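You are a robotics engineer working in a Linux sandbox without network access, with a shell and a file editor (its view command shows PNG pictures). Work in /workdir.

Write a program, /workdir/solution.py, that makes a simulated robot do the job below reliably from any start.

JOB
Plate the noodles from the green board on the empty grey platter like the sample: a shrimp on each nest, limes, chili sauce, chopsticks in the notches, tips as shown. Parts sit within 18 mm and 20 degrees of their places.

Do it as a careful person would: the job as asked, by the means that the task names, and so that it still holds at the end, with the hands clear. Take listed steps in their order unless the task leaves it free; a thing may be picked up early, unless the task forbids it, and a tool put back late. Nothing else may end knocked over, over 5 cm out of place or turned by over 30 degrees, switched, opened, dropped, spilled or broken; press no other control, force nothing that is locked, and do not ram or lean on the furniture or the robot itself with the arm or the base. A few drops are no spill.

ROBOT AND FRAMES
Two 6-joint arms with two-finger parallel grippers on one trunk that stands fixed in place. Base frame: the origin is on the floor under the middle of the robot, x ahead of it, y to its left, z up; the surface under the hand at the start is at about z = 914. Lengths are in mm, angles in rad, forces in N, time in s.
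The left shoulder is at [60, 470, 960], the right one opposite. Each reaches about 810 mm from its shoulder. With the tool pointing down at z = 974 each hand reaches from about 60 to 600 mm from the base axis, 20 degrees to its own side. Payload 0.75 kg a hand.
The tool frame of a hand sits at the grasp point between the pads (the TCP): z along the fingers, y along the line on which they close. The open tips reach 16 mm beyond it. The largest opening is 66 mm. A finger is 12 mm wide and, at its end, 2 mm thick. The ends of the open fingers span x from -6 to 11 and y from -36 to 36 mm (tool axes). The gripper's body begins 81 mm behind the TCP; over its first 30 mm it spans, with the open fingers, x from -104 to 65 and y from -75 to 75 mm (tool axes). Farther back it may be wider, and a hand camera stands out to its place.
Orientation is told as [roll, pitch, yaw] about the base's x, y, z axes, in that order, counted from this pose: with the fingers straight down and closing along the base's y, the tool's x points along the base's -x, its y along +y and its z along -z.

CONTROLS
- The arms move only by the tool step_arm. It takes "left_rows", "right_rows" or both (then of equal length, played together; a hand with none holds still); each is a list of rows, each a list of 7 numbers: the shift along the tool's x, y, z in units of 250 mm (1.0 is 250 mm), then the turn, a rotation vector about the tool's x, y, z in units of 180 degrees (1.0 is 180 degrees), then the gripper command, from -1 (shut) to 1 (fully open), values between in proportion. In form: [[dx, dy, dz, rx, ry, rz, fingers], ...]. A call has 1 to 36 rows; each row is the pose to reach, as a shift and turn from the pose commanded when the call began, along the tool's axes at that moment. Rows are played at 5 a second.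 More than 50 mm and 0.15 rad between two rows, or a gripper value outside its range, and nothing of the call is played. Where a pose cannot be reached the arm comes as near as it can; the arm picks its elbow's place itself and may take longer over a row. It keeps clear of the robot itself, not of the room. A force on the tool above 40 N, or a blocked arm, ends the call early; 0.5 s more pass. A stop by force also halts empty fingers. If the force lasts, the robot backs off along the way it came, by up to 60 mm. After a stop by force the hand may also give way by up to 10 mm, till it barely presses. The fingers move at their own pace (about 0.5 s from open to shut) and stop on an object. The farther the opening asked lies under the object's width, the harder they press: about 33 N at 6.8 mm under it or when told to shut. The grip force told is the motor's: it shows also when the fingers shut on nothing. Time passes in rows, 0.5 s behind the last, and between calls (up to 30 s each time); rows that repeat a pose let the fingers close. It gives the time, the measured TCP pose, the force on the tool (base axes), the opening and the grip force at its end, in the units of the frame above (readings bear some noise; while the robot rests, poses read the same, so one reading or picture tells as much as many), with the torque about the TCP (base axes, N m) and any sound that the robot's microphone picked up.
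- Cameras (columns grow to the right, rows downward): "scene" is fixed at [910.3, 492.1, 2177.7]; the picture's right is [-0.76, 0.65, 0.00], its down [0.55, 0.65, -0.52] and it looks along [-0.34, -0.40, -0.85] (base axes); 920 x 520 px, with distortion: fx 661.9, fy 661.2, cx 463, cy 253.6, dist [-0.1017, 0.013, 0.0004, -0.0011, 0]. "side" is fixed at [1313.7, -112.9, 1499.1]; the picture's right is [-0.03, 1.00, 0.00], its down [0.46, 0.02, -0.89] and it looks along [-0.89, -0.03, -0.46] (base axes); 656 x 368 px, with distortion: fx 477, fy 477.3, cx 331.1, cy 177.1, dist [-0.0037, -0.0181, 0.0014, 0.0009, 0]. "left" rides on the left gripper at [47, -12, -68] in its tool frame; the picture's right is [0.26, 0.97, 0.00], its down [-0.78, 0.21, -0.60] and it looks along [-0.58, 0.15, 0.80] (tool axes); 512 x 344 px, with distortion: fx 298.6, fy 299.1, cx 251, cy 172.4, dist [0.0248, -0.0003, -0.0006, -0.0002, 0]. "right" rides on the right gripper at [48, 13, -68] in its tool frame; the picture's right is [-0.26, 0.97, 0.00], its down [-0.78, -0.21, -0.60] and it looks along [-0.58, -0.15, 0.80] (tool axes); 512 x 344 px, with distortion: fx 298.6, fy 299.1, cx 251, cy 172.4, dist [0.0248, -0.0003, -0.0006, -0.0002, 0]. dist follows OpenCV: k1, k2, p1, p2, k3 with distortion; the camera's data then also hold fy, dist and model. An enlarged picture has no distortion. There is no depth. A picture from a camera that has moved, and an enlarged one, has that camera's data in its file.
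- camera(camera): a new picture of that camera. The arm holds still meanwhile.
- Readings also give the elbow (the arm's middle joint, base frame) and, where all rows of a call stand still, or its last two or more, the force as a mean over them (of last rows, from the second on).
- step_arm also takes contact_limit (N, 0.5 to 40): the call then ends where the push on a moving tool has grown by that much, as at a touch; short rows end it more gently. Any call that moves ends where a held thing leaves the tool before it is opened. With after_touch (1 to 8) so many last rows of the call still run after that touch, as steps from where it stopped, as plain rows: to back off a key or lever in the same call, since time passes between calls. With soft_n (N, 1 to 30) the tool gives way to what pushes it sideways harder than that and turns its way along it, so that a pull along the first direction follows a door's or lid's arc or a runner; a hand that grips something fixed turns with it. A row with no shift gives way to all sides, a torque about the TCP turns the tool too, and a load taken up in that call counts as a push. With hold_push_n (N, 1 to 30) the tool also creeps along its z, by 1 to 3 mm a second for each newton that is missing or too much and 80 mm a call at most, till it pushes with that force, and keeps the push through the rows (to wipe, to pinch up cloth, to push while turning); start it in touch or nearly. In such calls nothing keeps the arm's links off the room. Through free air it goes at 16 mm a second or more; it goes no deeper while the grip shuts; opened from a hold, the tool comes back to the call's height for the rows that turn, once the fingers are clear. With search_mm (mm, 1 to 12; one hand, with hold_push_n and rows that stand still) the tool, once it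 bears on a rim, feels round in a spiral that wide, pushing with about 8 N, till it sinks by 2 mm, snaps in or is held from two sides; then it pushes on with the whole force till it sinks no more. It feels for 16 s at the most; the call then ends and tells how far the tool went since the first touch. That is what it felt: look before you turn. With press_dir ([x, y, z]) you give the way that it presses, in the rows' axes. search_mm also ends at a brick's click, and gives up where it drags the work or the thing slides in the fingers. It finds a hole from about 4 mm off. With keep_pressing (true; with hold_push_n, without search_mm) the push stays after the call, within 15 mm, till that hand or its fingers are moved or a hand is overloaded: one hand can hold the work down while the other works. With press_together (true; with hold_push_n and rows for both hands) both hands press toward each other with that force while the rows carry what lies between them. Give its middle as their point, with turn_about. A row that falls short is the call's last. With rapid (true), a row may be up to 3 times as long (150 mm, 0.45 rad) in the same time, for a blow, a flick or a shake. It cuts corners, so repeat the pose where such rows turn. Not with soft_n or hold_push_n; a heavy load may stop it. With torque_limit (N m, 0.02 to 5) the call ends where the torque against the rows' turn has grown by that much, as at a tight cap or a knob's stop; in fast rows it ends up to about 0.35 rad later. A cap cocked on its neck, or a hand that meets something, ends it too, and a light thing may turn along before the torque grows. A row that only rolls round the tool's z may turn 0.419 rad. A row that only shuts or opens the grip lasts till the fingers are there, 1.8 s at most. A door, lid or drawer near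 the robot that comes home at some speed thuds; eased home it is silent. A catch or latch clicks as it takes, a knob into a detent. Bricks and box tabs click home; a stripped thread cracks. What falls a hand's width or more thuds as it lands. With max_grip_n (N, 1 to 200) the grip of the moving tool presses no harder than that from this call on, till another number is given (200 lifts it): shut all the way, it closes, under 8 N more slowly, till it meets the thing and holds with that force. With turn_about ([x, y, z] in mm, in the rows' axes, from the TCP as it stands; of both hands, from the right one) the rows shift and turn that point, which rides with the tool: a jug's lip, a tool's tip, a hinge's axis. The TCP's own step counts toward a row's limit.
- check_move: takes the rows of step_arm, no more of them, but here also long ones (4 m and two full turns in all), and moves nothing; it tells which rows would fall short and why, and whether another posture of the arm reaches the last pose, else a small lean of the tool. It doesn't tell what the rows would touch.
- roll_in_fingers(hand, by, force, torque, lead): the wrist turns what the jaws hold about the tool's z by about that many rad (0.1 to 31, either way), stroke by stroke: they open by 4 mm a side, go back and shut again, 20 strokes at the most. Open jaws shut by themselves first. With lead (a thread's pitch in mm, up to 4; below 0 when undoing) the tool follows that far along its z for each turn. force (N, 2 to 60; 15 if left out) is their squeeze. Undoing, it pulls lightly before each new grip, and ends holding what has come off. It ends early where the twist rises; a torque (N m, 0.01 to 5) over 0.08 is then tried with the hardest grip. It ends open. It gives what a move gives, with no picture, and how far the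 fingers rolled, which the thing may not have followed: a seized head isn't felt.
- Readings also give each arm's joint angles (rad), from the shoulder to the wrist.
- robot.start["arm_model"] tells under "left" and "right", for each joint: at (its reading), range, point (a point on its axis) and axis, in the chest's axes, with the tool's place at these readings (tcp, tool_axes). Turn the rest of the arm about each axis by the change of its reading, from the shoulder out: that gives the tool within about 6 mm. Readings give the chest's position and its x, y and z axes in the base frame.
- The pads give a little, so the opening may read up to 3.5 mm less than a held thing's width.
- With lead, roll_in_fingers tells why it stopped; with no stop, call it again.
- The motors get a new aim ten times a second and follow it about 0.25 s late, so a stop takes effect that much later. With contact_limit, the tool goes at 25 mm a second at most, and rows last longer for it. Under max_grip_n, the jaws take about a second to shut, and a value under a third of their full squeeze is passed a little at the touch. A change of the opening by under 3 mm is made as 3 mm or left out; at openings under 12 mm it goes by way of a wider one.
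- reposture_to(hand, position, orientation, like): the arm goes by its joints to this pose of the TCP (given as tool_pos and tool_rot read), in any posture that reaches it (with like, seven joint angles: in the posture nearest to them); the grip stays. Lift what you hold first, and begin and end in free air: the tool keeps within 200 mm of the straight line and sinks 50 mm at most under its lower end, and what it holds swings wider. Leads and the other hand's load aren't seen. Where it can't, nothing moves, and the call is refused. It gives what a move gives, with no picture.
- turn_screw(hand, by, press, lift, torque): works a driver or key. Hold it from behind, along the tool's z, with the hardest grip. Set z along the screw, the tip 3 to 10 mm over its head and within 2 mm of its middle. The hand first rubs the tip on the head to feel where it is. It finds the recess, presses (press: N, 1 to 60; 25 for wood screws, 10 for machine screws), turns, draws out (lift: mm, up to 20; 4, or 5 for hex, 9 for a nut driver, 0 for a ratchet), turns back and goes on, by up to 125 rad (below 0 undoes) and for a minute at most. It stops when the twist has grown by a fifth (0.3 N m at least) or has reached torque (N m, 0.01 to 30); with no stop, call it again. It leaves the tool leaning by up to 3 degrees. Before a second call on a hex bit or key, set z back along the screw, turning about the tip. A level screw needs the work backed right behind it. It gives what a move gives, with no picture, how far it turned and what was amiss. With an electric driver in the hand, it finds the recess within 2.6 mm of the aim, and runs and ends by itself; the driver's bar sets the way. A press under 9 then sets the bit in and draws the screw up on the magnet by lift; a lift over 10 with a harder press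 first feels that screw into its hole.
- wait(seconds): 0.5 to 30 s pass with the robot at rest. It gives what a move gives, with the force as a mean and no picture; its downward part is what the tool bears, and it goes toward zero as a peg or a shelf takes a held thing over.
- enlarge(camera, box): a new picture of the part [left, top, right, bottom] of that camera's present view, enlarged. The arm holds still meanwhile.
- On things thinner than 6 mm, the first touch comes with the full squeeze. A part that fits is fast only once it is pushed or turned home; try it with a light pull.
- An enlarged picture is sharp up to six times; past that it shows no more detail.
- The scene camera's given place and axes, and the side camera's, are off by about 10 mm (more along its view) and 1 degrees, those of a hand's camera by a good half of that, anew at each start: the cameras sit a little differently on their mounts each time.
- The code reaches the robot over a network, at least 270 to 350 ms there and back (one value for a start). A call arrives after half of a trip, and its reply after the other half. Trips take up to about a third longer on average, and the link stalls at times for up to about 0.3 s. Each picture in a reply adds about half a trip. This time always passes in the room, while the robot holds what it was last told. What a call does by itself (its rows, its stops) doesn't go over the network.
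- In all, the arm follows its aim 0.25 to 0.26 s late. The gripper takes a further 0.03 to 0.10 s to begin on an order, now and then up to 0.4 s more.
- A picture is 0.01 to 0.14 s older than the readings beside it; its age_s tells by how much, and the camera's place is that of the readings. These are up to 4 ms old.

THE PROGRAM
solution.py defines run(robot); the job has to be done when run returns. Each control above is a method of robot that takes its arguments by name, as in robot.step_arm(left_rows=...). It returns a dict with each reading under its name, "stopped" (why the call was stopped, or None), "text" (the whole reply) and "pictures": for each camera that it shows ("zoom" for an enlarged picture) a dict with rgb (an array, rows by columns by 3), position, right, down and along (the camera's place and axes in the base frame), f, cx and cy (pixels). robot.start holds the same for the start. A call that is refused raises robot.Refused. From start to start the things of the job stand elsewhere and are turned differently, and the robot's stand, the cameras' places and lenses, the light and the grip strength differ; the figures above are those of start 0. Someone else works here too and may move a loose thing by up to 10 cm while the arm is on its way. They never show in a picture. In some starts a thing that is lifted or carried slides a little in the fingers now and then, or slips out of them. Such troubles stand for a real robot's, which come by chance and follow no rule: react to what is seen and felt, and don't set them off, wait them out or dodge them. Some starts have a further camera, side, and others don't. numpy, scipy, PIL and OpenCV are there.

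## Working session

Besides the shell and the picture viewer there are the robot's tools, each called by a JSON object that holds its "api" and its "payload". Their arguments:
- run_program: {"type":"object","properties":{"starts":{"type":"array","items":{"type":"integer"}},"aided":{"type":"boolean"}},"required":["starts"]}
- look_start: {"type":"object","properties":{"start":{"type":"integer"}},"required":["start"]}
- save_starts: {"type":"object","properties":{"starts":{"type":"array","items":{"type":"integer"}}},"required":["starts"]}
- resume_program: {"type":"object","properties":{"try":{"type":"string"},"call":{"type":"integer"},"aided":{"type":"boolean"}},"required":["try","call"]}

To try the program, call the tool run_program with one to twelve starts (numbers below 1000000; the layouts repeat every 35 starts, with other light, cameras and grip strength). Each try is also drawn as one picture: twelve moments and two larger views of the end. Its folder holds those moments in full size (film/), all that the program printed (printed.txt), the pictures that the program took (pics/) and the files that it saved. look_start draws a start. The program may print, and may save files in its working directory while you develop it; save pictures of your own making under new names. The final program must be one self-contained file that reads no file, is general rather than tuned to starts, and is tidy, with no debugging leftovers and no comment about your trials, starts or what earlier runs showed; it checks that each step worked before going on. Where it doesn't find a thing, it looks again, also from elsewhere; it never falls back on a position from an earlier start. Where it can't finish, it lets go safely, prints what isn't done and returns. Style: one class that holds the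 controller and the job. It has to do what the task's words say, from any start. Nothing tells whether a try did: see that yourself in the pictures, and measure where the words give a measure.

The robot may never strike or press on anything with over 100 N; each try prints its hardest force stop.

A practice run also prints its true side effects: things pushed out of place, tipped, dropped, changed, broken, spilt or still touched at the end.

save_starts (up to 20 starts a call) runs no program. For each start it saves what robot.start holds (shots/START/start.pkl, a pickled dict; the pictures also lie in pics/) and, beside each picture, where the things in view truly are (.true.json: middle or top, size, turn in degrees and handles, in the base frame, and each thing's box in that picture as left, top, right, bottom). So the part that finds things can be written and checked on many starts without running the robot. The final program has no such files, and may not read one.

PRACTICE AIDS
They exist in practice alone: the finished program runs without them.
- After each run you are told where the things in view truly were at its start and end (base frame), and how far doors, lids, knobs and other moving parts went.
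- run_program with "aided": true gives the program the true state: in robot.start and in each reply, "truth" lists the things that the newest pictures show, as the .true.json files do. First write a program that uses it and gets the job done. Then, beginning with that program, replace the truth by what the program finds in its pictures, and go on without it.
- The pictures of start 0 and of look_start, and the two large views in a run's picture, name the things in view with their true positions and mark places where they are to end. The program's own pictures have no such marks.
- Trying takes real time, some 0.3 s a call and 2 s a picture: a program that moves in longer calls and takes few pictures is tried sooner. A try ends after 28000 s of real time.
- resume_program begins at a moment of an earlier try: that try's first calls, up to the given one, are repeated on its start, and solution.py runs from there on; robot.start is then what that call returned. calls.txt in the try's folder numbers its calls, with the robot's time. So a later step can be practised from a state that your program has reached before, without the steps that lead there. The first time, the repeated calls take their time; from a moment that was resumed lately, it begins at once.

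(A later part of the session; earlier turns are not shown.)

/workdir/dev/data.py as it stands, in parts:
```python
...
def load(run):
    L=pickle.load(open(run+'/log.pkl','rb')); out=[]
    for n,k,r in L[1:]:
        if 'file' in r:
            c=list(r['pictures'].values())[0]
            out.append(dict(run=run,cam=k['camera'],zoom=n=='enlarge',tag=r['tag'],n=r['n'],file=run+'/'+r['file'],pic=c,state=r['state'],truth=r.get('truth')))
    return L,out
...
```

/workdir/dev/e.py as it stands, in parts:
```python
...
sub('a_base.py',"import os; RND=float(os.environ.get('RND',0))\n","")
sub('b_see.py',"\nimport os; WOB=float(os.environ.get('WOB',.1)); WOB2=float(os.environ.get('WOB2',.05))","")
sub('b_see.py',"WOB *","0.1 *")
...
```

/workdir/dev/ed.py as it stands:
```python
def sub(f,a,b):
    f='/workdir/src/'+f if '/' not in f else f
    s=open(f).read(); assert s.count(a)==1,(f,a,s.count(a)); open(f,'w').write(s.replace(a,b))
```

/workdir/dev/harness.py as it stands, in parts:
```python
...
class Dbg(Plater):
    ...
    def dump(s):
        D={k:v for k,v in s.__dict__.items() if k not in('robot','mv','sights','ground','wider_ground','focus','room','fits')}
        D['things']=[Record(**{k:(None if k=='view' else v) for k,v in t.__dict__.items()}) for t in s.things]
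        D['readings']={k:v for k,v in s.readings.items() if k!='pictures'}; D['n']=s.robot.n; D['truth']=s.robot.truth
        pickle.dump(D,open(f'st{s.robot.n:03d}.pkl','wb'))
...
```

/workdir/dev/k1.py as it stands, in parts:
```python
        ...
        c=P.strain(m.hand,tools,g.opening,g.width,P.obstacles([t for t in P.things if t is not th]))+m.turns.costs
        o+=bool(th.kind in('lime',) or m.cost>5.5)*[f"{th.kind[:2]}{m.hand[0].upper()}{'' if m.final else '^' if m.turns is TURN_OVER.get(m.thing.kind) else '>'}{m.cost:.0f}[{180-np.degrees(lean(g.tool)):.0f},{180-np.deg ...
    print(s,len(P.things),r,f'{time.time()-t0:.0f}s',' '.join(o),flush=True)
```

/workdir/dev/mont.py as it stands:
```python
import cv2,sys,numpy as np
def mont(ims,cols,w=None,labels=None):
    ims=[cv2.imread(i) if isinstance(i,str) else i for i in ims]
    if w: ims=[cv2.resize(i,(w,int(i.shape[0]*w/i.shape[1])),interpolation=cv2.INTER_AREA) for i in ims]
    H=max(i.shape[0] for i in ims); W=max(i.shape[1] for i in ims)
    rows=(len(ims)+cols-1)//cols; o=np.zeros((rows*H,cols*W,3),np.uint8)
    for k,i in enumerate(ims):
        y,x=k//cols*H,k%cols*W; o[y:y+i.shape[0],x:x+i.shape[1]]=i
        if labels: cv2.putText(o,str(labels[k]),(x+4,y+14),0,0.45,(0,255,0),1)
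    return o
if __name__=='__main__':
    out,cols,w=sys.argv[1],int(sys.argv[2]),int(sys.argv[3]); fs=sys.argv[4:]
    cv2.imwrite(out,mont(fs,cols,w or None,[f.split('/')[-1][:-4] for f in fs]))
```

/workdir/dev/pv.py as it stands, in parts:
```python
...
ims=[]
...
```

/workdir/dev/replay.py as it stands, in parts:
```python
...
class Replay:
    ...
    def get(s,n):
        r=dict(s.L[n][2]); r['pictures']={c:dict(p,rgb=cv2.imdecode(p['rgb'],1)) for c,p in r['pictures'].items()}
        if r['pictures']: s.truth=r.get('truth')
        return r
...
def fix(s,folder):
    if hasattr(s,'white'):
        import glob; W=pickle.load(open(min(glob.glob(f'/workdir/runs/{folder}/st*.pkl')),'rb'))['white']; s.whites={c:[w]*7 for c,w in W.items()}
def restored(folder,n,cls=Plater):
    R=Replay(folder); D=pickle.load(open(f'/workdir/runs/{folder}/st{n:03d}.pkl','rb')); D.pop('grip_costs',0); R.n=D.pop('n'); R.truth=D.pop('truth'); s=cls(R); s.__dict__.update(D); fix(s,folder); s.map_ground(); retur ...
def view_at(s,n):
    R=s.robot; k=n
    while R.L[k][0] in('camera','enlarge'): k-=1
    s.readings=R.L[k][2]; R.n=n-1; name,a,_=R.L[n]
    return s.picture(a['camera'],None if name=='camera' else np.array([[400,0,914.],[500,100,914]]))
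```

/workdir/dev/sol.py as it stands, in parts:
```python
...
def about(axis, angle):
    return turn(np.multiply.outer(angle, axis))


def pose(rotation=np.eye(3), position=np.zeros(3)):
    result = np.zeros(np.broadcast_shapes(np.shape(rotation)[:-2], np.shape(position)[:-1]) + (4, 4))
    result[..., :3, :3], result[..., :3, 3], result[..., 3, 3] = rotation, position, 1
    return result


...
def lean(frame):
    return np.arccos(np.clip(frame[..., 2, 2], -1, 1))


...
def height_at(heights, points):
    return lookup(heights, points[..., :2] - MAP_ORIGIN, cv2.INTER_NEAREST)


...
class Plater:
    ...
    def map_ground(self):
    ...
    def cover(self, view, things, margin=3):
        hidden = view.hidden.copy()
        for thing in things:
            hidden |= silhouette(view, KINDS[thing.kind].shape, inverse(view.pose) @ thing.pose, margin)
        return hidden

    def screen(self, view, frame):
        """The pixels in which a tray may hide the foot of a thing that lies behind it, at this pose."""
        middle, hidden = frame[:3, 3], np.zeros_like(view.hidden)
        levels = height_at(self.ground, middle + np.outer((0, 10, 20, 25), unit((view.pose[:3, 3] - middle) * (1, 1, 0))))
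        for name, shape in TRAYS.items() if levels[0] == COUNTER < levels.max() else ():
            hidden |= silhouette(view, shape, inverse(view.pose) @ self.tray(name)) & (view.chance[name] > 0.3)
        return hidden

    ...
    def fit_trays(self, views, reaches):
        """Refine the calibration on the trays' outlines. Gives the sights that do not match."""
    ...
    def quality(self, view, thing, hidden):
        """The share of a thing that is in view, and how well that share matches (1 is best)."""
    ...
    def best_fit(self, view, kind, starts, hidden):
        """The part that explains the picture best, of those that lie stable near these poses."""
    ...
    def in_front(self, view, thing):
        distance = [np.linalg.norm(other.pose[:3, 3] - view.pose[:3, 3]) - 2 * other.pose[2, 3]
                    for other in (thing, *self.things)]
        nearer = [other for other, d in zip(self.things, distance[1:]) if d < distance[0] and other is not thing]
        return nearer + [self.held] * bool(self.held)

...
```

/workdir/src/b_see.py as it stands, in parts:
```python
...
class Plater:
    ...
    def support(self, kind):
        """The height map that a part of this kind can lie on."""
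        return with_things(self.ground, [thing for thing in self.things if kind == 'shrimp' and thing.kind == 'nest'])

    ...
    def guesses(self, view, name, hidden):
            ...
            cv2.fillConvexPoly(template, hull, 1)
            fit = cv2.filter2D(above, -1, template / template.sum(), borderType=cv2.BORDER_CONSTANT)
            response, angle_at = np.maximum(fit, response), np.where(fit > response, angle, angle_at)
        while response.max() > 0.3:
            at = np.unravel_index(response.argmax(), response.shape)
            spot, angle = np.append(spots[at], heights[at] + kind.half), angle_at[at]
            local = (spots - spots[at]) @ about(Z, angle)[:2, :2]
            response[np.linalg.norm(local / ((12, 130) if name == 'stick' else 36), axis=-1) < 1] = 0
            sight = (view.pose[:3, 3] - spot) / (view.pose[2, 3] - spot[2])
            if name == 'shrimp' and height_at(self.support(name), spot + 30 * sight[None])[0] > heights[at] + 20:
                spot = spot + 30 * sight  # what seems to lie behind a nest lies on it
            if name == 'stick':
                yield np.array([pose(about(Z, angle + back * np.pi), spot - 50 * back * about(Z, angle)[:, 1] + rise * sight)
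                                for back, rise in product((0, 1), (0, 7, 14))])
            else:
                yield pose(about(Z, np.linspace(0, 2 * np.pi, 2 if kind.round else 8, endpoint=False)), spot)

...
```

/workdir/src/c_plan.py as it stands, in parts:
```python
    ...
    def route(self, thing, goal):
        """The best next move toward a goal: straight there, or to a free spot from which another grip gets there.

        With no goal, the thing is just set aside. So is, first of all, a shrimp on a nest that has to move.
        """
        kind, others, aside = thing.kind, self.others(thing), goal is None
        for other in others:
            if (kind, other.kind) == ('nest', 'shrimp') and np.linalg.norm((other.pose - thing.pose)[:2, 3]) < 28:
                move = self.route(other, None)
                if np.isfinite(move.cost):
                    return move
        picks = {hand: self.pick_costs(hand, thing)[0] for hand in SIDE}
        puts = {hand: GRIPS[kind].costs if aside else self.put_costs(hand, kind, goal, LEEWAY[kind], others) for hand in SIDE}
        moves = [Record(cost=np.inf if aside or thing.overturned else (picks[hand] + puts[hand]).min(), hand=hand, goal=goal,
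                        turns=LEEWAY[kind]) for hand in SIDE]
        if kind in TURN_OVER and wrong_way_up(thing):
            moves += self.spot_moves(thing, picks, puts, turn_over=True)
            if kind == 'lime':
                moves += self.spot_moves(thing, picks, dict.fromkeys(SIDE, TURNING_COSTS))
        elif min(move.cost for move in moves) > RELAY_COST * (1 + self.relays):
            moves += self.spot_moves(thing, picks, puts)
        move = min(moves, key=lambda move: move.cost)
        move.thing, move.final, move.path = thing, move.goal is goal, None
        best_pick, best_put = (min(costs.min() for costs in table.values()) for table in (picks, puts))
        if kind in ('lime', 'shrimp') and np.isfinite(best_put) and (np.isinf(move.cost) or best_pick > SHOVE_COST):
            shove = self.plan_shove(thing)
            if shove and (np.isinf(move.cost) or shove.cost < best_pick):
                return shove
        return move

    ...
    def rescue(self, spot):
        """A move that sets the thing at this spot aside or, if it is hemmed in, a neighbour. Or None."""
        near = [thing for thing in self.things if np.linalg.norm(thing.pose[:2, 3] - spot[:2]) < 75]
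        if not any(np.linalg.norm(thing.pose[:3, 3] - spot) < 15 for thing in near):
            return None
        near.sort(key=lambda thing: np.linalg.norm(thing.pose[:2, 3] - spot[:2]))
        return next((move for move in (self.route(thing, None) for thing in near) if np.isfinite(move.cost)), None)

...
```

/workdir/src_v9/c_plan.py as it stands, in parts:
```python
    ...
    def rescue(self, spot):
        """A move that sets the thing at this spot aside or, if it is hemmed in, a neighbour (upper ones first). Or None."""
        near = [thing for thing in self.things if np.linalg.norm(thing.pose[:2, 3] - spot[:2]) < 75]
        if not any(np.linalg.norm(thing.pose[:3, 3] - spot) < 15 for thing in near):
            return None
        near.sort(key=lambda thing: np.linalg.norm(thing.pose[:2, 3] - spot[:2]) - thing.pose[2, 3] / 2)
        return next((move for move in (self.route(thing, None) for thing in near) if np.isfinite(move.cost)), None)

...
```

```bash
cd /workdir/dev; export OMP_NUM_THREADS=1; cat bm.py | head -30; cat lg.py; cat > fl.py <<'EOF'
# false upside-down shrimps: python fl.py runs...
from bm import *
def job(d):
    f=os.path.basename(d); R=Replay(f); out=[]; seen=set()
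    for p in sorted(glob.glob(d+'/st*.pkl')):
        D=pickle.load(open(p,'rb')); n=D.pop('n'); D.pop('truth'); D.pop('grip_costs',0); R.truth=None; s=Dbg(R); s.__dict__.update(D); fix(s,f); s.map_ground()
        ks=[k for k in range(n,max(n-12,30),-1) if R.L[k][0]=='enlarge'][:2]+[k for k in range(n,max(n-8,30),-1) if R.L[k][0]=='camera' and R.L[k][1]['camera']!='scene'][:1]
        for k in ks:
            hand=R.L[k][0]=='camera'
            T=[t for t in s.things if t.kind=='shrimp' and (hand or (tuple(np.round(t.pose[:2,3]/15)),k==ks[0]) not in seen)]
            if not T: continue
            v=view_at(s,k); s.fit_trays([v],(4,3,2,1.5))
            for t in T:
                if not hand: seen.add((tuple(np.round(t.pose[:2,3]/15)),k==ks[0]))
                hidden=s.cover(v,s.in_front(v,t))|s.screen(v,t.pose)
                if s.quality(v,t,hidden)[0]<(.12 if hand else .3) or not hand and s.quality(v,t,v.frame)[0]<.97: continue
                a=s.best_fit(v,'shrimp',t.pose[None],hidden)
                b=s.best_fit(v,'shrimp',pose(POSTURES['shrimp'][:,1],a.pose[:3,3]),hidden)
                out.append((f[-3:],k,hand,round(t.pose[2,3]),a.visible,a.match,a.edge,a.score,b.match,b.edge,b.score,np.degrees(lean(b.pose))))
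    return out
if __name__=='__main__':
    ds=sorted(sum([glob.glob(f'/workdir/runs/{a}*') for a in sys.argv[1:]],[]))
    pickle.dump(sum(Pool(2).map(job,ds,1),[]),open('/tmp/fl.pkl','wb'))
EOF
time timeout 560 python fl.py 031 2>&1 | tail
```

```text
# perception benchmark on logged runs: python bm.py <mode> <kind> <run prefix> ; mode: lean | all
from replay import *
import re,glob,os
from multiprocessing import Pool
def truth_of(s,kind): return [x for x in s.robot.truth or [] if NAME.get(x['name'])==kind]
def err(s,t,x):
    G=s.gauge(); p=transform(G,t.pose[None,:3,3])[0]; P=G@t.pose; flip=x['tilt']>=75 and t.kind=='lime'
    if flip or (t.kind=='lime' and lean(P)>1.3):
        F=pose(position=-np.array([0,12.3,10.4]))@pose(about(np.array([0,np.cos(np.pi/6),.5]),np.pi))@pose(position=np.array([0,12.3,10.4]))
        P=min((P,P@F),key=lambda P:abs(np.degrees(lean(P))-x['tilt']))
    dy=0 if KINDS[t.kind].round else np.degrees(wrapped(np.arctan2(P[1,0],P[0,0])-np.radians(x['yaw'])))
    dt=np.degrees(lean(P))-x['tilt']
    if t.kind=='stick' and x['tilt']>45: dt=0; dy=np.nan
    return np.array([*(P[:3,3]-x['centre']),dy,dt])
def job(a):
    d,mode,kind=a; f=os.path.basename(d); T=open(d+'/dbg.txt').read(); out=[]; R=Replay(f); seen=set()
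    for b in re.split(r'\n(?=\[\d+ \d+s\] MOVE )',T)[1:]:
        h=b.split('\n')[0].split(); n=int(h[0][1:]); D=pickle.load(open(f'{d}/st{n:03d}.pkl','rb')); D.pop('n'); D.pop('truth')
        def fresh():
            R.truth=None; s=Dbg(R); s.__dict__.update(pickle.loads(pickle.dumps(D))); fix(s,f); s.map_ground(); s.rng=np.random.default_rng(int(os.environ.get('SEED',0))); return s
        hand=re.search(r'\[(\d+) \d+s\]   see (left|right)',b); views=[n-1,n]+([int(hand[1])] if hand and h[3]==kind else [])
        for k in views:
            if R.L[k][0] not in('camera','enlarge'): continue
            X=[x for x in R.L[k][2].get('truth') or [] if NAME.get(x['name'])==kind]; cam=R.L[k][1]['camera']
            X=[x for x in X if (mode=='all' or 5<x['tilt']<110) and (cam,tuple(x['centre'])) not in seen]
            if not X: continue
            s=fresh(); v=view_at(s,k)
            if s.fit_trays([v],(4,3,2,1.5)) and cam=='scene': continue
            t0=time.time(); s.tt={x['name']:np.array(x['centre'],float) for x in R.start['truth']+R.truth}
            if f[-3:]=='236' and k>512: continue
import pickle,sys
import numpy as np
def stream(f):
    f=open(f,'rb'); o=[]
    while True:
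        try: o.append(pickle.load(f))
        except (EOFError,pickle.UnpicklingError): return o
if __name__=='__main__':
    L=stream(sys.argv[1]+'/log.pkl')
    for n in map(int,sys.argv[2:]):
        name,k,r=L[n]; print(n,name,{a:(len(b) if isinstance(b,list) else b) for a,b in k.items()}); print(r['text'][:1500])
real	3m58.816s
user	7m30.249s
sys	0m3.102s
```

```bash
cd /workdir/dev; cat > fl2.py <<'EOF'
import pickle,numpy as np
O=pickle.load(open('/tmp/fl.pkl','rb')); print(len(O))
T=[o for o in O if o[6]<.7 and o[5]>.3]; print('triggered',len(T))
for o in sorted(O,key=lambda o:o[7]-o[10])[:16]: print(o[:4],np.round(o[4:],2))
EOF
python fl2.py
```

```text
253
triggered 131
('559', 395, True, 958) [ 5.4000e-01  6.5000e-01  1.4000e-01 -8.0000e-02  6.9000e-01  6.4000e-01
  2.1000e-01  1.7048e+02]
('475', 239, True, 958) [2.8000e-01 6.4000e-01 4.2000e-01 2.0000e-02 8.1000e-01 7.6000e-01
 1.7000e-01 1.7397e+02]
('467', 306, True, 958) [ 7.5e-01  4.2e-01  2.6e-01 -1.9e-01  6.7e-01  3.0e-01 -5.0e-02  1.8e+02]
('475', 317, True, 958) [7.8000e-01 7.1000e-01 2.2000e-01 2.0000e-02 7.8000e-01 3.3000e-01
 1.4000e-01 1.5483e+02]
('477', 193, True, 958) [ 3.700e-01  8.400e-01  1.100e-01 -1.000e-02  7.400e-01  4.000e-01
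  1.000e-01  1.717e+02]
('476', 310, True, 958) [  1.     0.81   0.38   0.21   0.79   0.47   0.32 165.  ]
('476', 265, True, 958) [  0.76   0.46   0.72   0.19   0.56   0.7    0.29 167.88]
('470', 230, True, 958) [  0.59   0.79   0.74   0.35   0.8    0.8    0.45 168.46]
('559', 395, True, 958) [ 4.6000e-01  6.5000e-01  3.5000e-01 -3.0000e-02  7.3000e-01  2.4000e-01
  7.0000e-02  1.6984e+02]
('475', 317, True, 958) [  0.94   0.78   0.31   0.19   0.86   0.35   0.26 155.9 ]
('475', 239, True, 958) [  1.     0.74   0.54   0.32   0.7    0.64   0.39 165.09]
('467', 177, True, 958) [3.9000e-01 7.0000e-01 6.1000e-01 1.3000e-01 7.4000e-01 6.5000e-01
 1.9000e-01 1.7285e+02]
('475', 244, True, 958) [  0.86   0.69   0.5    0.22   0.65   0.75   0.27 180.  ]
('475', 344, True, 958) [  0.89   0.69   0.62   0.32   0.66   0.63   0.37 172.14]
('477', 292, True, 958) [  0.98   0.72   0.51   0.3    0.74   0.58   0.35 165.72]
('559', 205, True, 958) [1.5000e-01 8.8000e-01 8.4000e-01 4.0000e-02 7.9000e-01 6.8000e-01
 8.0000e-02 1.6876e+02]
```

```bash
cd /workdir/dev; export OMP_NUM_THREADS=1; cat > fl2.py <<'EOF'
import pickle,numpy as np
np.set_printoptions(suppress=True,linewidth=200)
O=pickle.load(open('/tmp/fl.pkl','rb')); print(len(O))
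for hand in (0,1):
  for hi in (0,1):
    T=[o for o in O if o[2]==hand and (o[3]>945)==hi]; print('hand',hand,'on nest',hi,len(T),'upright pct m,e',np.percentile([o[5] for o in T],[5,50]).round(2),np.percentile([o[6] for o in T],[5,50]).round(2))
    for o in sorted(T,key=lambda o:o[7]-o[10])[:3]: print('  ',o[:4],np.round(o[4:],2))
EOF
python fl2.py; grep -n "shrimp" ../runs/033_start401/dbg.txt | grep -v "move " | sed -n 1,60p | cut -c1-170
```

```text
253
hand 0 on nest 0 53 upright pct m,e [0.92 1.01] [0.52 0.77]
   ('470', 39, False, 932) [ 1.    0.9   0.99  0.96  0.94  0.9   0.9  95.26]
   ('472', 180, False, 922) [  1.     0.99   0.54   0.6    0.94   0.44   0.38 148.03]
   ('475', 39, False, 924) [  1.     1.01   0.57   0.59   0.79   0.44   0.3  161.35]
hand 0 on nest 1 34 upright pct m,e [0.84 0.93] [0.7  0.79]
   ('477', 177, False, 958) [ 1.    0.9   0.7   0.68  0.94  0.66  0.68 94.14]
   ('477', 176, False, 958) [  1.     0.9    0.73   0.7    0.77   0.62   0.49 170.66]
   ('474', 209, False, 958) [  1.     0.91   0.75   0.72   0.76   0.61   0.47 167.44]
hand 1 on nest 0 48 upright pct m,e [0.72 0.88] [0.46 0.67]
   ('475', 136, True, 932) [  0.44   0.51   0.55   0.04   0.62   0.45   0.05 134.95]
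   ('476', 36, True, 932) [  0.29   0.82   0.89   0.21   0.85   0.88   0.21 180.  ]
   ('472', 197, True, 932) [  0.92   0.7    0.75   0.47   0.79   0.8    0.46 159.23]
hand 1 on nest 1 118 upright pct m,e [0.47 0.78] [0.3  0.63]
   ('559', 395, True, 958) [  0.54   0.65   0.14  -0.08   0.69   0.64   0.21 170.48]
   ('475', 239, True, 958) [  0.28   0.64   0.42   0.02   0.81   0.76   0.17 173.97]
   ('467', 306, True, 958) [  0.75   0.42   0.26  -0.19   0.67   0.3   -0.05 180.  ]
4:[402 984s] INSPECT shrimp [627.7 -69.  957.6]
7:        upd shrimp [627.5 -69.7 957.6] by 0.7/0 m0.67 e0.72 err [ 1.2 -0.9  0.6] yaw -5 tilt 0/0
11:[407 1008s] MOVE shrimp right relay cost 6.7 [578.2 -94.7 957.6] lean 0 -> [405.   60.  921.6] err [2.9 0.3 0.6] yaw 1 tilt 0/0 RESCUE
15:        upd shrimp [578.3 -94.8 957.6] by 0.0/0 m0.66 e0.46 err [2.9 0.2 0.6] yaw 0 tilt 0/0
23:[416 1037s]   held shrimp shift(tool) [ 0.2 -0.2  0. ] turn [0.  0.1 0.6] m0.89 e0.47 err [ 2.1  1.9 -0.9] yaw 1 tilt 0/0
31:        upd shrimp [401.3  54.5 921.6] by 5.6/0 m0.93 e0.51 err [-1.7 -1.1  0.6] yaw 2 tilt 0/0
83:        LOST shrimp [628.2 -70.2 957.6] m-0.67 err [121.2  44.    0.6] yaw 4 tilt 0/0
85:        NEW shrimp [337.1 140.3 931.5] m0.93 e0.74 err [-41.3 -17.6 -29.5] yaw 0 tilt 0/0
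138:        LOST shrimp [336.9 140.7 931.5] m-0.16 err [-66.3  85.4  10.5] yaw -57 tilt 0/0
140:        NEW shrimp [567.8 -80.5 957.6] m0.87 e0.63 err [3.  0.6 0.6] yaw 2 tilt 0/0
143:[508 1261s] MOVE shrimp right final cost 11.9 [401.7  54.2 921.6] lean 0 -> [641.  -80.7 957.6] err [-1.8 -1.2  0.6] yaw 0 tilt 0/0
147:        upd shrimp [404.   56.3 921.6] by 2.6/0 m0.94 e0.64 err [0.1 1.  0.6] yaw 0 tilt 0/0
155:[519 1304s]   held shrimp shift(tool) [0.  0.  0.5] turn [0.9 1.2 0.2] m0.83 e0.60 err [-0.8 -0.2  0.2] yaw -1 tilt 23/22
164:        upd shrimp [639.2 -81.3 957.6] by 1.1/0 m0.88 e0.78 err [ 0.3 -0.4  0.6] yaw -5 tilt 0/0
167:        upd shrimp [641.3 -80.5 956.7] by 2.4/9 m0.83 e0.72 err [ 2.4  0.4 -0.3] yaw 3 tilt 5/0
170:[530 1328s] MOVE shrimp right relay cost 16.0 [567.8 -80.6 957.6] lean 0 -> [375.   45.  921.6] err [3.  0.6 0.6] yaw 2 tilt 0/0
174:        upd shrimp [566.1 -82.1 957.6] by 2.5/0 m0.59 e0.54 err [ 0.9 -1.   0.6] yaw 2 tilt 0/0
181:[535 1348s] INSPECT shrimp [565.9 -82.  957.6]
184:        upd shrimp [565.7 -81.9 957.6] by 0.4/0 m0.81 e0.65 err [ 0.5 -0.8  0.6] yaw 2 tilt 0/0
214:        LOST shrimp [565.5 -81.9 957.6] m0.16 err [58.5 32.2  0.6] yaw -13 tilt 0/0
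215:        NEW shrimp [335.6  47.5 921.6] m0.92 e0.76 err [-39.9 -21.7 -29.4] yaw -3 tilt 0/0
236:        LOST shrimp [335.8  47.3 921.6] m-0.46 err [-162.8  -38.7    1.6] yaw 70 tilt 0/172
241:        NEW shrimp [506.9  89.8 921.6] m0.72 e0.38 err [8.4 3.3 1.6] yaw 136 tilt 0/172
274:[603 1516s] MOVE shrimp right final cost 6.8 [506.8  89.7 921.6] lean 0 -> [576.3 -96.1 957.6] err [8.5 3.2 1.6] yaw 136 tilt 0/172
278:        upd shrimp [506.8  89.3 921.6] by 0.0/0 m0.45 e0.34 err [8.4 3.2 1.6] yaw 136 tilt 0/172
287:[614 1548s]   held shrimp shift(tool) [0.1 0.1 1.1] turn [-0.2 -0.  -0.1] m0.33 e0.16 err [ 8.6 -3.7  1. ] yaw 135 tilt 0/171
294:        LOST shrimp [575.9 -98.1 957.6] m0.30 err [10.6 -5.5  1.6] yaw 137 tilt 0/172
299:        NEW shrimp [568.4 -89.6 956.6] m0.65 e0.56 err [3.3 2.9 0.6] yaw -172 tilt 14/172
302:[624 1564s] MOVE shrimp right final cost 5.4 [568.4 -89.5 956.6] lean 14 -> [576.6 -96.3 957.6] err [3.3 3.  0.6] yaw -172 tilt 14/172
306:        upd shrimp [568.3 -89.2 956.6] by 0.0/0 m0.46 e0.46 err [3.2 3.1 0.6] yaw -172 tilt 14/172
317:        upd shrimp [570.8 -80.6 956.5] by 9.1/12 m0.60 e0.25 err [ 3.9 -4.4  0.5] yaw -127 tilt 9/172
320:[635 1604s] MOVE shrimp right final cost 6.4 [570.9 -80.6 956.5] lean 9 -> [576.5 -96.  957.6] err [ 3.9 -4.4  0.5] yaw -127 tilt 9/172
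324:        upd shrimp [571.  -80.4 956.5] by 0.0/0 m0.40 e0.22 err [ 3.9 -4.4  0.5] yaw -127 tilt 9/172
335:        LOST shrimp [570.9 -80.4 956.5] m-0.00 err [  5.9 -31.4  26.5] yaw -84 tilt 9/23
336:        NEW shrimp [564.  -47.8 929.6] m0.76 e0.70 err [-0.9  1.3 -0.4] yaw -2 tilt 25/23
339:[646 1637s] INSPECT shrimp [564.1 -47.8 929.6]
342:        upd shrimp [564.1 -46.9 927.6] by 2.1/25 m0.88 e0.78 err [-0.8  2.  -2.4] yaw -3 tilt 0/23
346:[653 1672s] MOVE shrimp left relay cost 9.1 [564.  -47.  927.6] lean 0 -> [405.  150.  931.6] err [-0.8  1.9 -2.4] yaw -2 tilt 0/23 RESCUE
350:        upd shrimp [563.7 -45.9 927.6] by 0.0/0 m0.65 e0.38 err [-0.8  2.1 -2.4] yaw -2 tilt 0/23
363:        upd shrimp [573.9 -63.2 927.7] by 20.0/26 m0.72 e0.66 err [1.4 1.7 0.7] yaw 2 tilt 1/0
366:END ['shrimp']
```

```bash
cd /workdir/dev; export OMP_NUM_THREADS=1; cat > fl3.py <<'EOF'
from bm import *
s=restored('027_start401',400); R=Replay('033_start401'); s.robot=R
for k,p,nests in ((576,(500,87,921.6),0),(577,(500,87,921.6),0),(578,(500,87,921.6),0),(579,(500,87,921.6),0),(602,(500,87,921.6),0),(603,(500,87,921.6),0),(606,(500,87,921.6),0),(619,(566,-92,957.6),1),(621,(566,-92,957.6),1),(623,(566,-92,957.6),1),(626,(566,-92,957.6),1)):
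    k-=400; v=view_at(s,k); s.things=[]
    X=[x for x in R.truth if NAME.get(x['name'])=='nest']; s.things=[Record(kind='nest',pose=pose(position=np.array(x['centre'],float)+(2,0,0))) for x in X]
    s.fit_trays([v],(6,5,4,3,2,1.5)); st=pose(about(Z,np.arange(8)*np.pi/4),np.array(p,float))
    if s.quality(v,Record(kind='shrimp',pose=st[0]),v.hidden)[0]<.3: continue
    a=s.best_fit(v,'shrimp',st,v.hidden); b=s.best_fit(v,'shrimp',pose(POSTURES['shrimp'][:,1],a.pose[:3,3]),v.hidden)
    print(k+400,v.name,np.round([a.visible,a.match,a.edge,a.score,b.match,b.edge,b.score],2).tolist(),np.degrees(lean(b.pose)).round(),b.pose[:3,3])
EOF
python fl3.py
```

```text
576 scene [1.0, 0.73, 0.23, 0.03, 0.84, 0.35, 0.14] 180.0 [504.8  91.8 923.6]
577 scene [1.0, 0.76, 0.35, 0.18, 0.79, 0.38, 0.14] 180.0 [502.   89.6 923.6]
578 scene [1.0, 0.7, 0.32, 0.02, 0.81, 0.31, 0.09] 180.0 [502.9  90.8 923.6]
579 scene [1.0, 0.79, 0.21, 0.06, 0.78, 0.43, 0.19] 180.0 [503.   89.8 923.6]
602 scene [1.0, 0.74, 0.24, 0.05, 0.8, 0.35, 0.12] 180.0 [502.5  90.4 923.6]
603 scene [1.0, 0.77, 0.25, 0.09, 0.79, 0.41, 0.18] 180.0 [502.3  89.6 923.6]
606 right [1.0, 0.62, 0.24, -0.07, 0.89, 0.34, 0.25] 180.0 [492.5  83.9 923.6]
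619 right [1.0, 0.53, 0.26, -0.1, 0.79, 0.46, 0.34] 175.0 [564.7 -91.8 956.7]
621 scene [1.0, 0.61, 0.48, 0.14, 0.78, 0.67, 0.51] 168.0 [568.9 -91.1 959.3]
623 scene [1.0, 0.68, 0.54, 0.2, 0.78, 0.65, 0.53] 170.0 [569.3 -90.6 958.5]
626 right [0.96, 0.53, 0.32, -0.05, 0.81, 0.59, 0.49] 169.0 [566.3 -93.5 955.5]
```

```bash
cd /workdir/dev; export OMP_NUM_THREADS=1; cat pv.py; cat > fl4.py <<'EOF'
from bm import *
from mont import mont
R=Replay('033_start401'); ims=[]
for k in (576,577,606,619):
    r=R.get(k-400); im=list(r['pictures'].values())[0]['rgb']; ims.append(cv2.resize(im[...,::-1],(600,380)))
cv2.imwrite('/tmp/m.png',mont(ims,2))
EOF
python fl4.py
```

```text
# python pv.py run:n ... -> raw pictures of calls
from replay import *
from mont import mont
import glob,os
ims=[]
for a in sys.argv[1:]:
    f,k=a.split(':'); d=glob.glob(f'/workdir/runs/*{f}')[-1]; R=Replay(os.path.basename(d))
    for kk in k.split(','):
        im=R.get(int(kk))['pictures'].popitem()[1]['rgb'][...,::-1].copy(); im=cv2.resize(im,(690,390)); cv2.putText(im,f'{f}:{kk}',(5,20),0,.6,(0,0,255),2); ims.append(im)
cv2.imwrite('/tmp/m.png',mont(ims,2))
```

View /tmp/m.png

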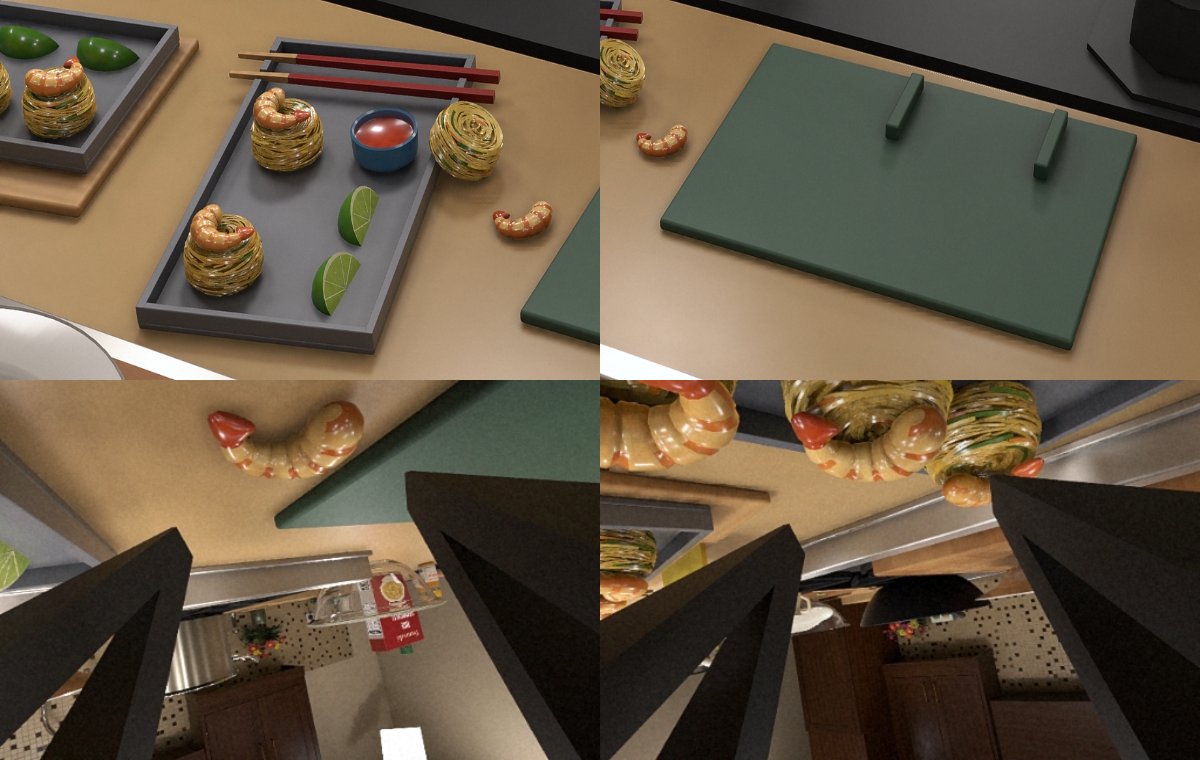

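```bash
cd /workdir; export OMP_NUM_THREADS=1; cp -r src src_flip; cp src_v9/* src/; cd dev; cat ed.py; python - <<'EOF'
from ed import sub
sub('b_see.py',"""            if name == 'stick':
                sight = (view.pose[:3, 3] - spot) / (view.pose[2, 3] - spot[2])
""","""            sight = (view.pose[:3, 3] - spot) / (view.pose[2, 3] - spot[2])
            if name == 'shrimp' and height_at(self.support(name), spot + 30 * sight[None])[0] > heights[at] + 20:
                spot = spot + 30 * sight  # what seems to lie behind a nest lies on it
            if name == 'stick':
""")
sub('c_plan.py',"""        With no goal, the thing is just set aside.
        \"\"\"
        kind, others, aside = thing.kind, self.others(thing), goal is None
""","""        With no goal, the thing is just set aside. So is, first of all, a shrimp on a nest that has to move.
        \"\"\"
        kind, others, aside = thing.kind, self.others(thing), goal is None
        for other in others:
            if (kind, other.kind) == ('nest', 'shrimp') and np.linalg.norm((other.pose - thing.pose)[:2, 3]) < 28:
                move = self.route(other, None)
                if np.isfinite(move.cost):
                    return move
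""")
sub('c_plan.py','''"""A move that sets the thing at this spot aside or, if it is hemmed in, a neighbour (upper ones first). Or None."""''','''"""A move that sets the thing at this spot aside or, if it is hemmed in, a neighbour. Or None."""''')
sub('c_plan.py',"""np.linalg.norm(thing.pose[:2, 3] - spot[:2]) - thing.pose[2, 3] / 2)""","""np.linalg.norm(thing.pose[:2, 3] - spot[:2]))""")
EOF
sed -i "s/m.turns is TURN_OVER.get(m.thing.kind)/m.turns is TURN_OVER/; s/m.turns is not TURN_OVER.get(th.kind)/m.turns is not TURN_OVER/" harness.py k1.py; ./mk.sh; diff -r ../src_v9 ../src; python k1.py 6 2>&1 | tail -3; cat stub.py; cat ../solution.py
```

```text
def sub(f,a,b):
    f='/workdir/src/'+f if '/' not in f else f
    s=open(f).read(); assert s.count(a)==1,(f,a,s.count(a)); open(f,'w').write(s.replace(a,b))
diff -r ../src_v9/b_see.py ../src/b_see.py
399a400,402
>             sight = (view.pose[:3, 3] - spot) / (view.pose[2, 3] - spot[2])
>             if name == 'shrimp' and height_at(self.support(name), spot + 30 * sight[None])[0] > heights[at] + 20:
>                 spot = spot + 30 * sight  # what seems to lie behind a nest lies on it
401d403
<                 sight = (view.pose[:3, 3] - spot) / (view.pose[2, 3] - spot[2])
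diff -r ../src_v9/c_plan.py ../src/c_plan.py
94c94
<         With no goal, the thing is just set aside.
---
>         With no goal, the thing is just set aside. So is, first of all, a shrimp on a nest that has to move.
96a97,101
>         for other in others:
>             if (kind, other.kind) == ('nest', 'shrimp') and np.linalg.norm((other.pose - thing.pose)[:2, 3]) < 28:
>                 move = self.route(other, None)
>                 if np.isfinite(move.cost):
>                     return move
216c221
<         """A move that sets the thing at this spot aside or, if it is hemmed in, a neighbour (upper ones first). Or None."""
---
>         """A move that sets the thing at this spot aside or, if it is hemmed in, a neighbour. Or None."""
220c225
<         near.sort(key=lambda thing: np.linalg.norm(thing.pose[:2, 3] - spot[:2]) - thing.pose[2, 3] / 2)
---
>         near.sort(key=lambda thing: np.linalg.norm(thing.pose[:2, 3] - spot[:2]))
import 1.409245252609253 {'nest': 52, 'dish': 52, 'lime': 372, 'shrimp': 520, 'stick': 936}
6 11 19 37s neL>7[0,0] shL>9[0,0,w44] shR7[40,47,w44] shL>6[0,0,w44] liL>11[16,16,w52] liR9[41,41,w22] liL>6[33,33,w22] liR2[25,25,w22]
import sys; sys.path.insert(0,'/workdir/dev')
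from harness import run
import sys; sys.path.insert(0,'/workdir/dev')
import harness
def run(robot): harness.resume(robot,'027_start401',400)
```

```bash
cd /workdir; cp dev/stub.py solution.py; cat dev/sum.py
```

```text
import sys,re,glob
for d in sorted(sum([glob.glob(f'/workdir/runs/{a}*') for a in sys.argv[1:]],[])):
    L=open(d+'/dbg.txt').read().split('\n'); o=[]; n=''
    last=''
    for l in L:
        m=re.match(r'\[(\d+) (\d+)s\]',l); n=m[1] if m else n
        if 'calibrated' in l: o.append('cal '+' '.join(l.split()[3:6]))
        if ' MOVE ' in l: w=l.split(); o.append(f"{n}:{w[3][:2]}{w[4][0].upper()}{'>'*(w[5]=='relay')}{'~'*(w[5]=='shove')}{'^'*(w[5]=='flip')}{float(w[7]):.0f}")
        if 'RESCUE' in l: o[-1]+='!'
        if 'INSPECT' in l: o.append('i')
        if 'SEARCH' in l: o.append('SEARCH')
        if 'OVERTURNED' in l: o.append('OVER')
        if 'PICK FAILED' in l: o.append('FAIL')
        if 'LOST' in l: o.append('lost-'+l.split()[1][:2])
        if 'WRONG' in l: o.append('WRONG')
        if 'SHORT' in l: o.append('SHORT@'+n)
        if 'stopped' in l: o.append(('DROP@' if 'held' in l else 'STOP@')+n)
        if 'missing' in l and 'missing []' not in l: o.append('miss'+re.search(r'missing (\[.*\])',l)[1].replace("'",''))
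        if 'PLACES' in l: last=l.split()[3]+' '+l.split()[1]+' real '+l.split()[-1]
        if 'Error' in l or l.startswith('END'): o.append(l[:150])
    print(d.split('/')[-1],' '.join(o),'|',last)
```

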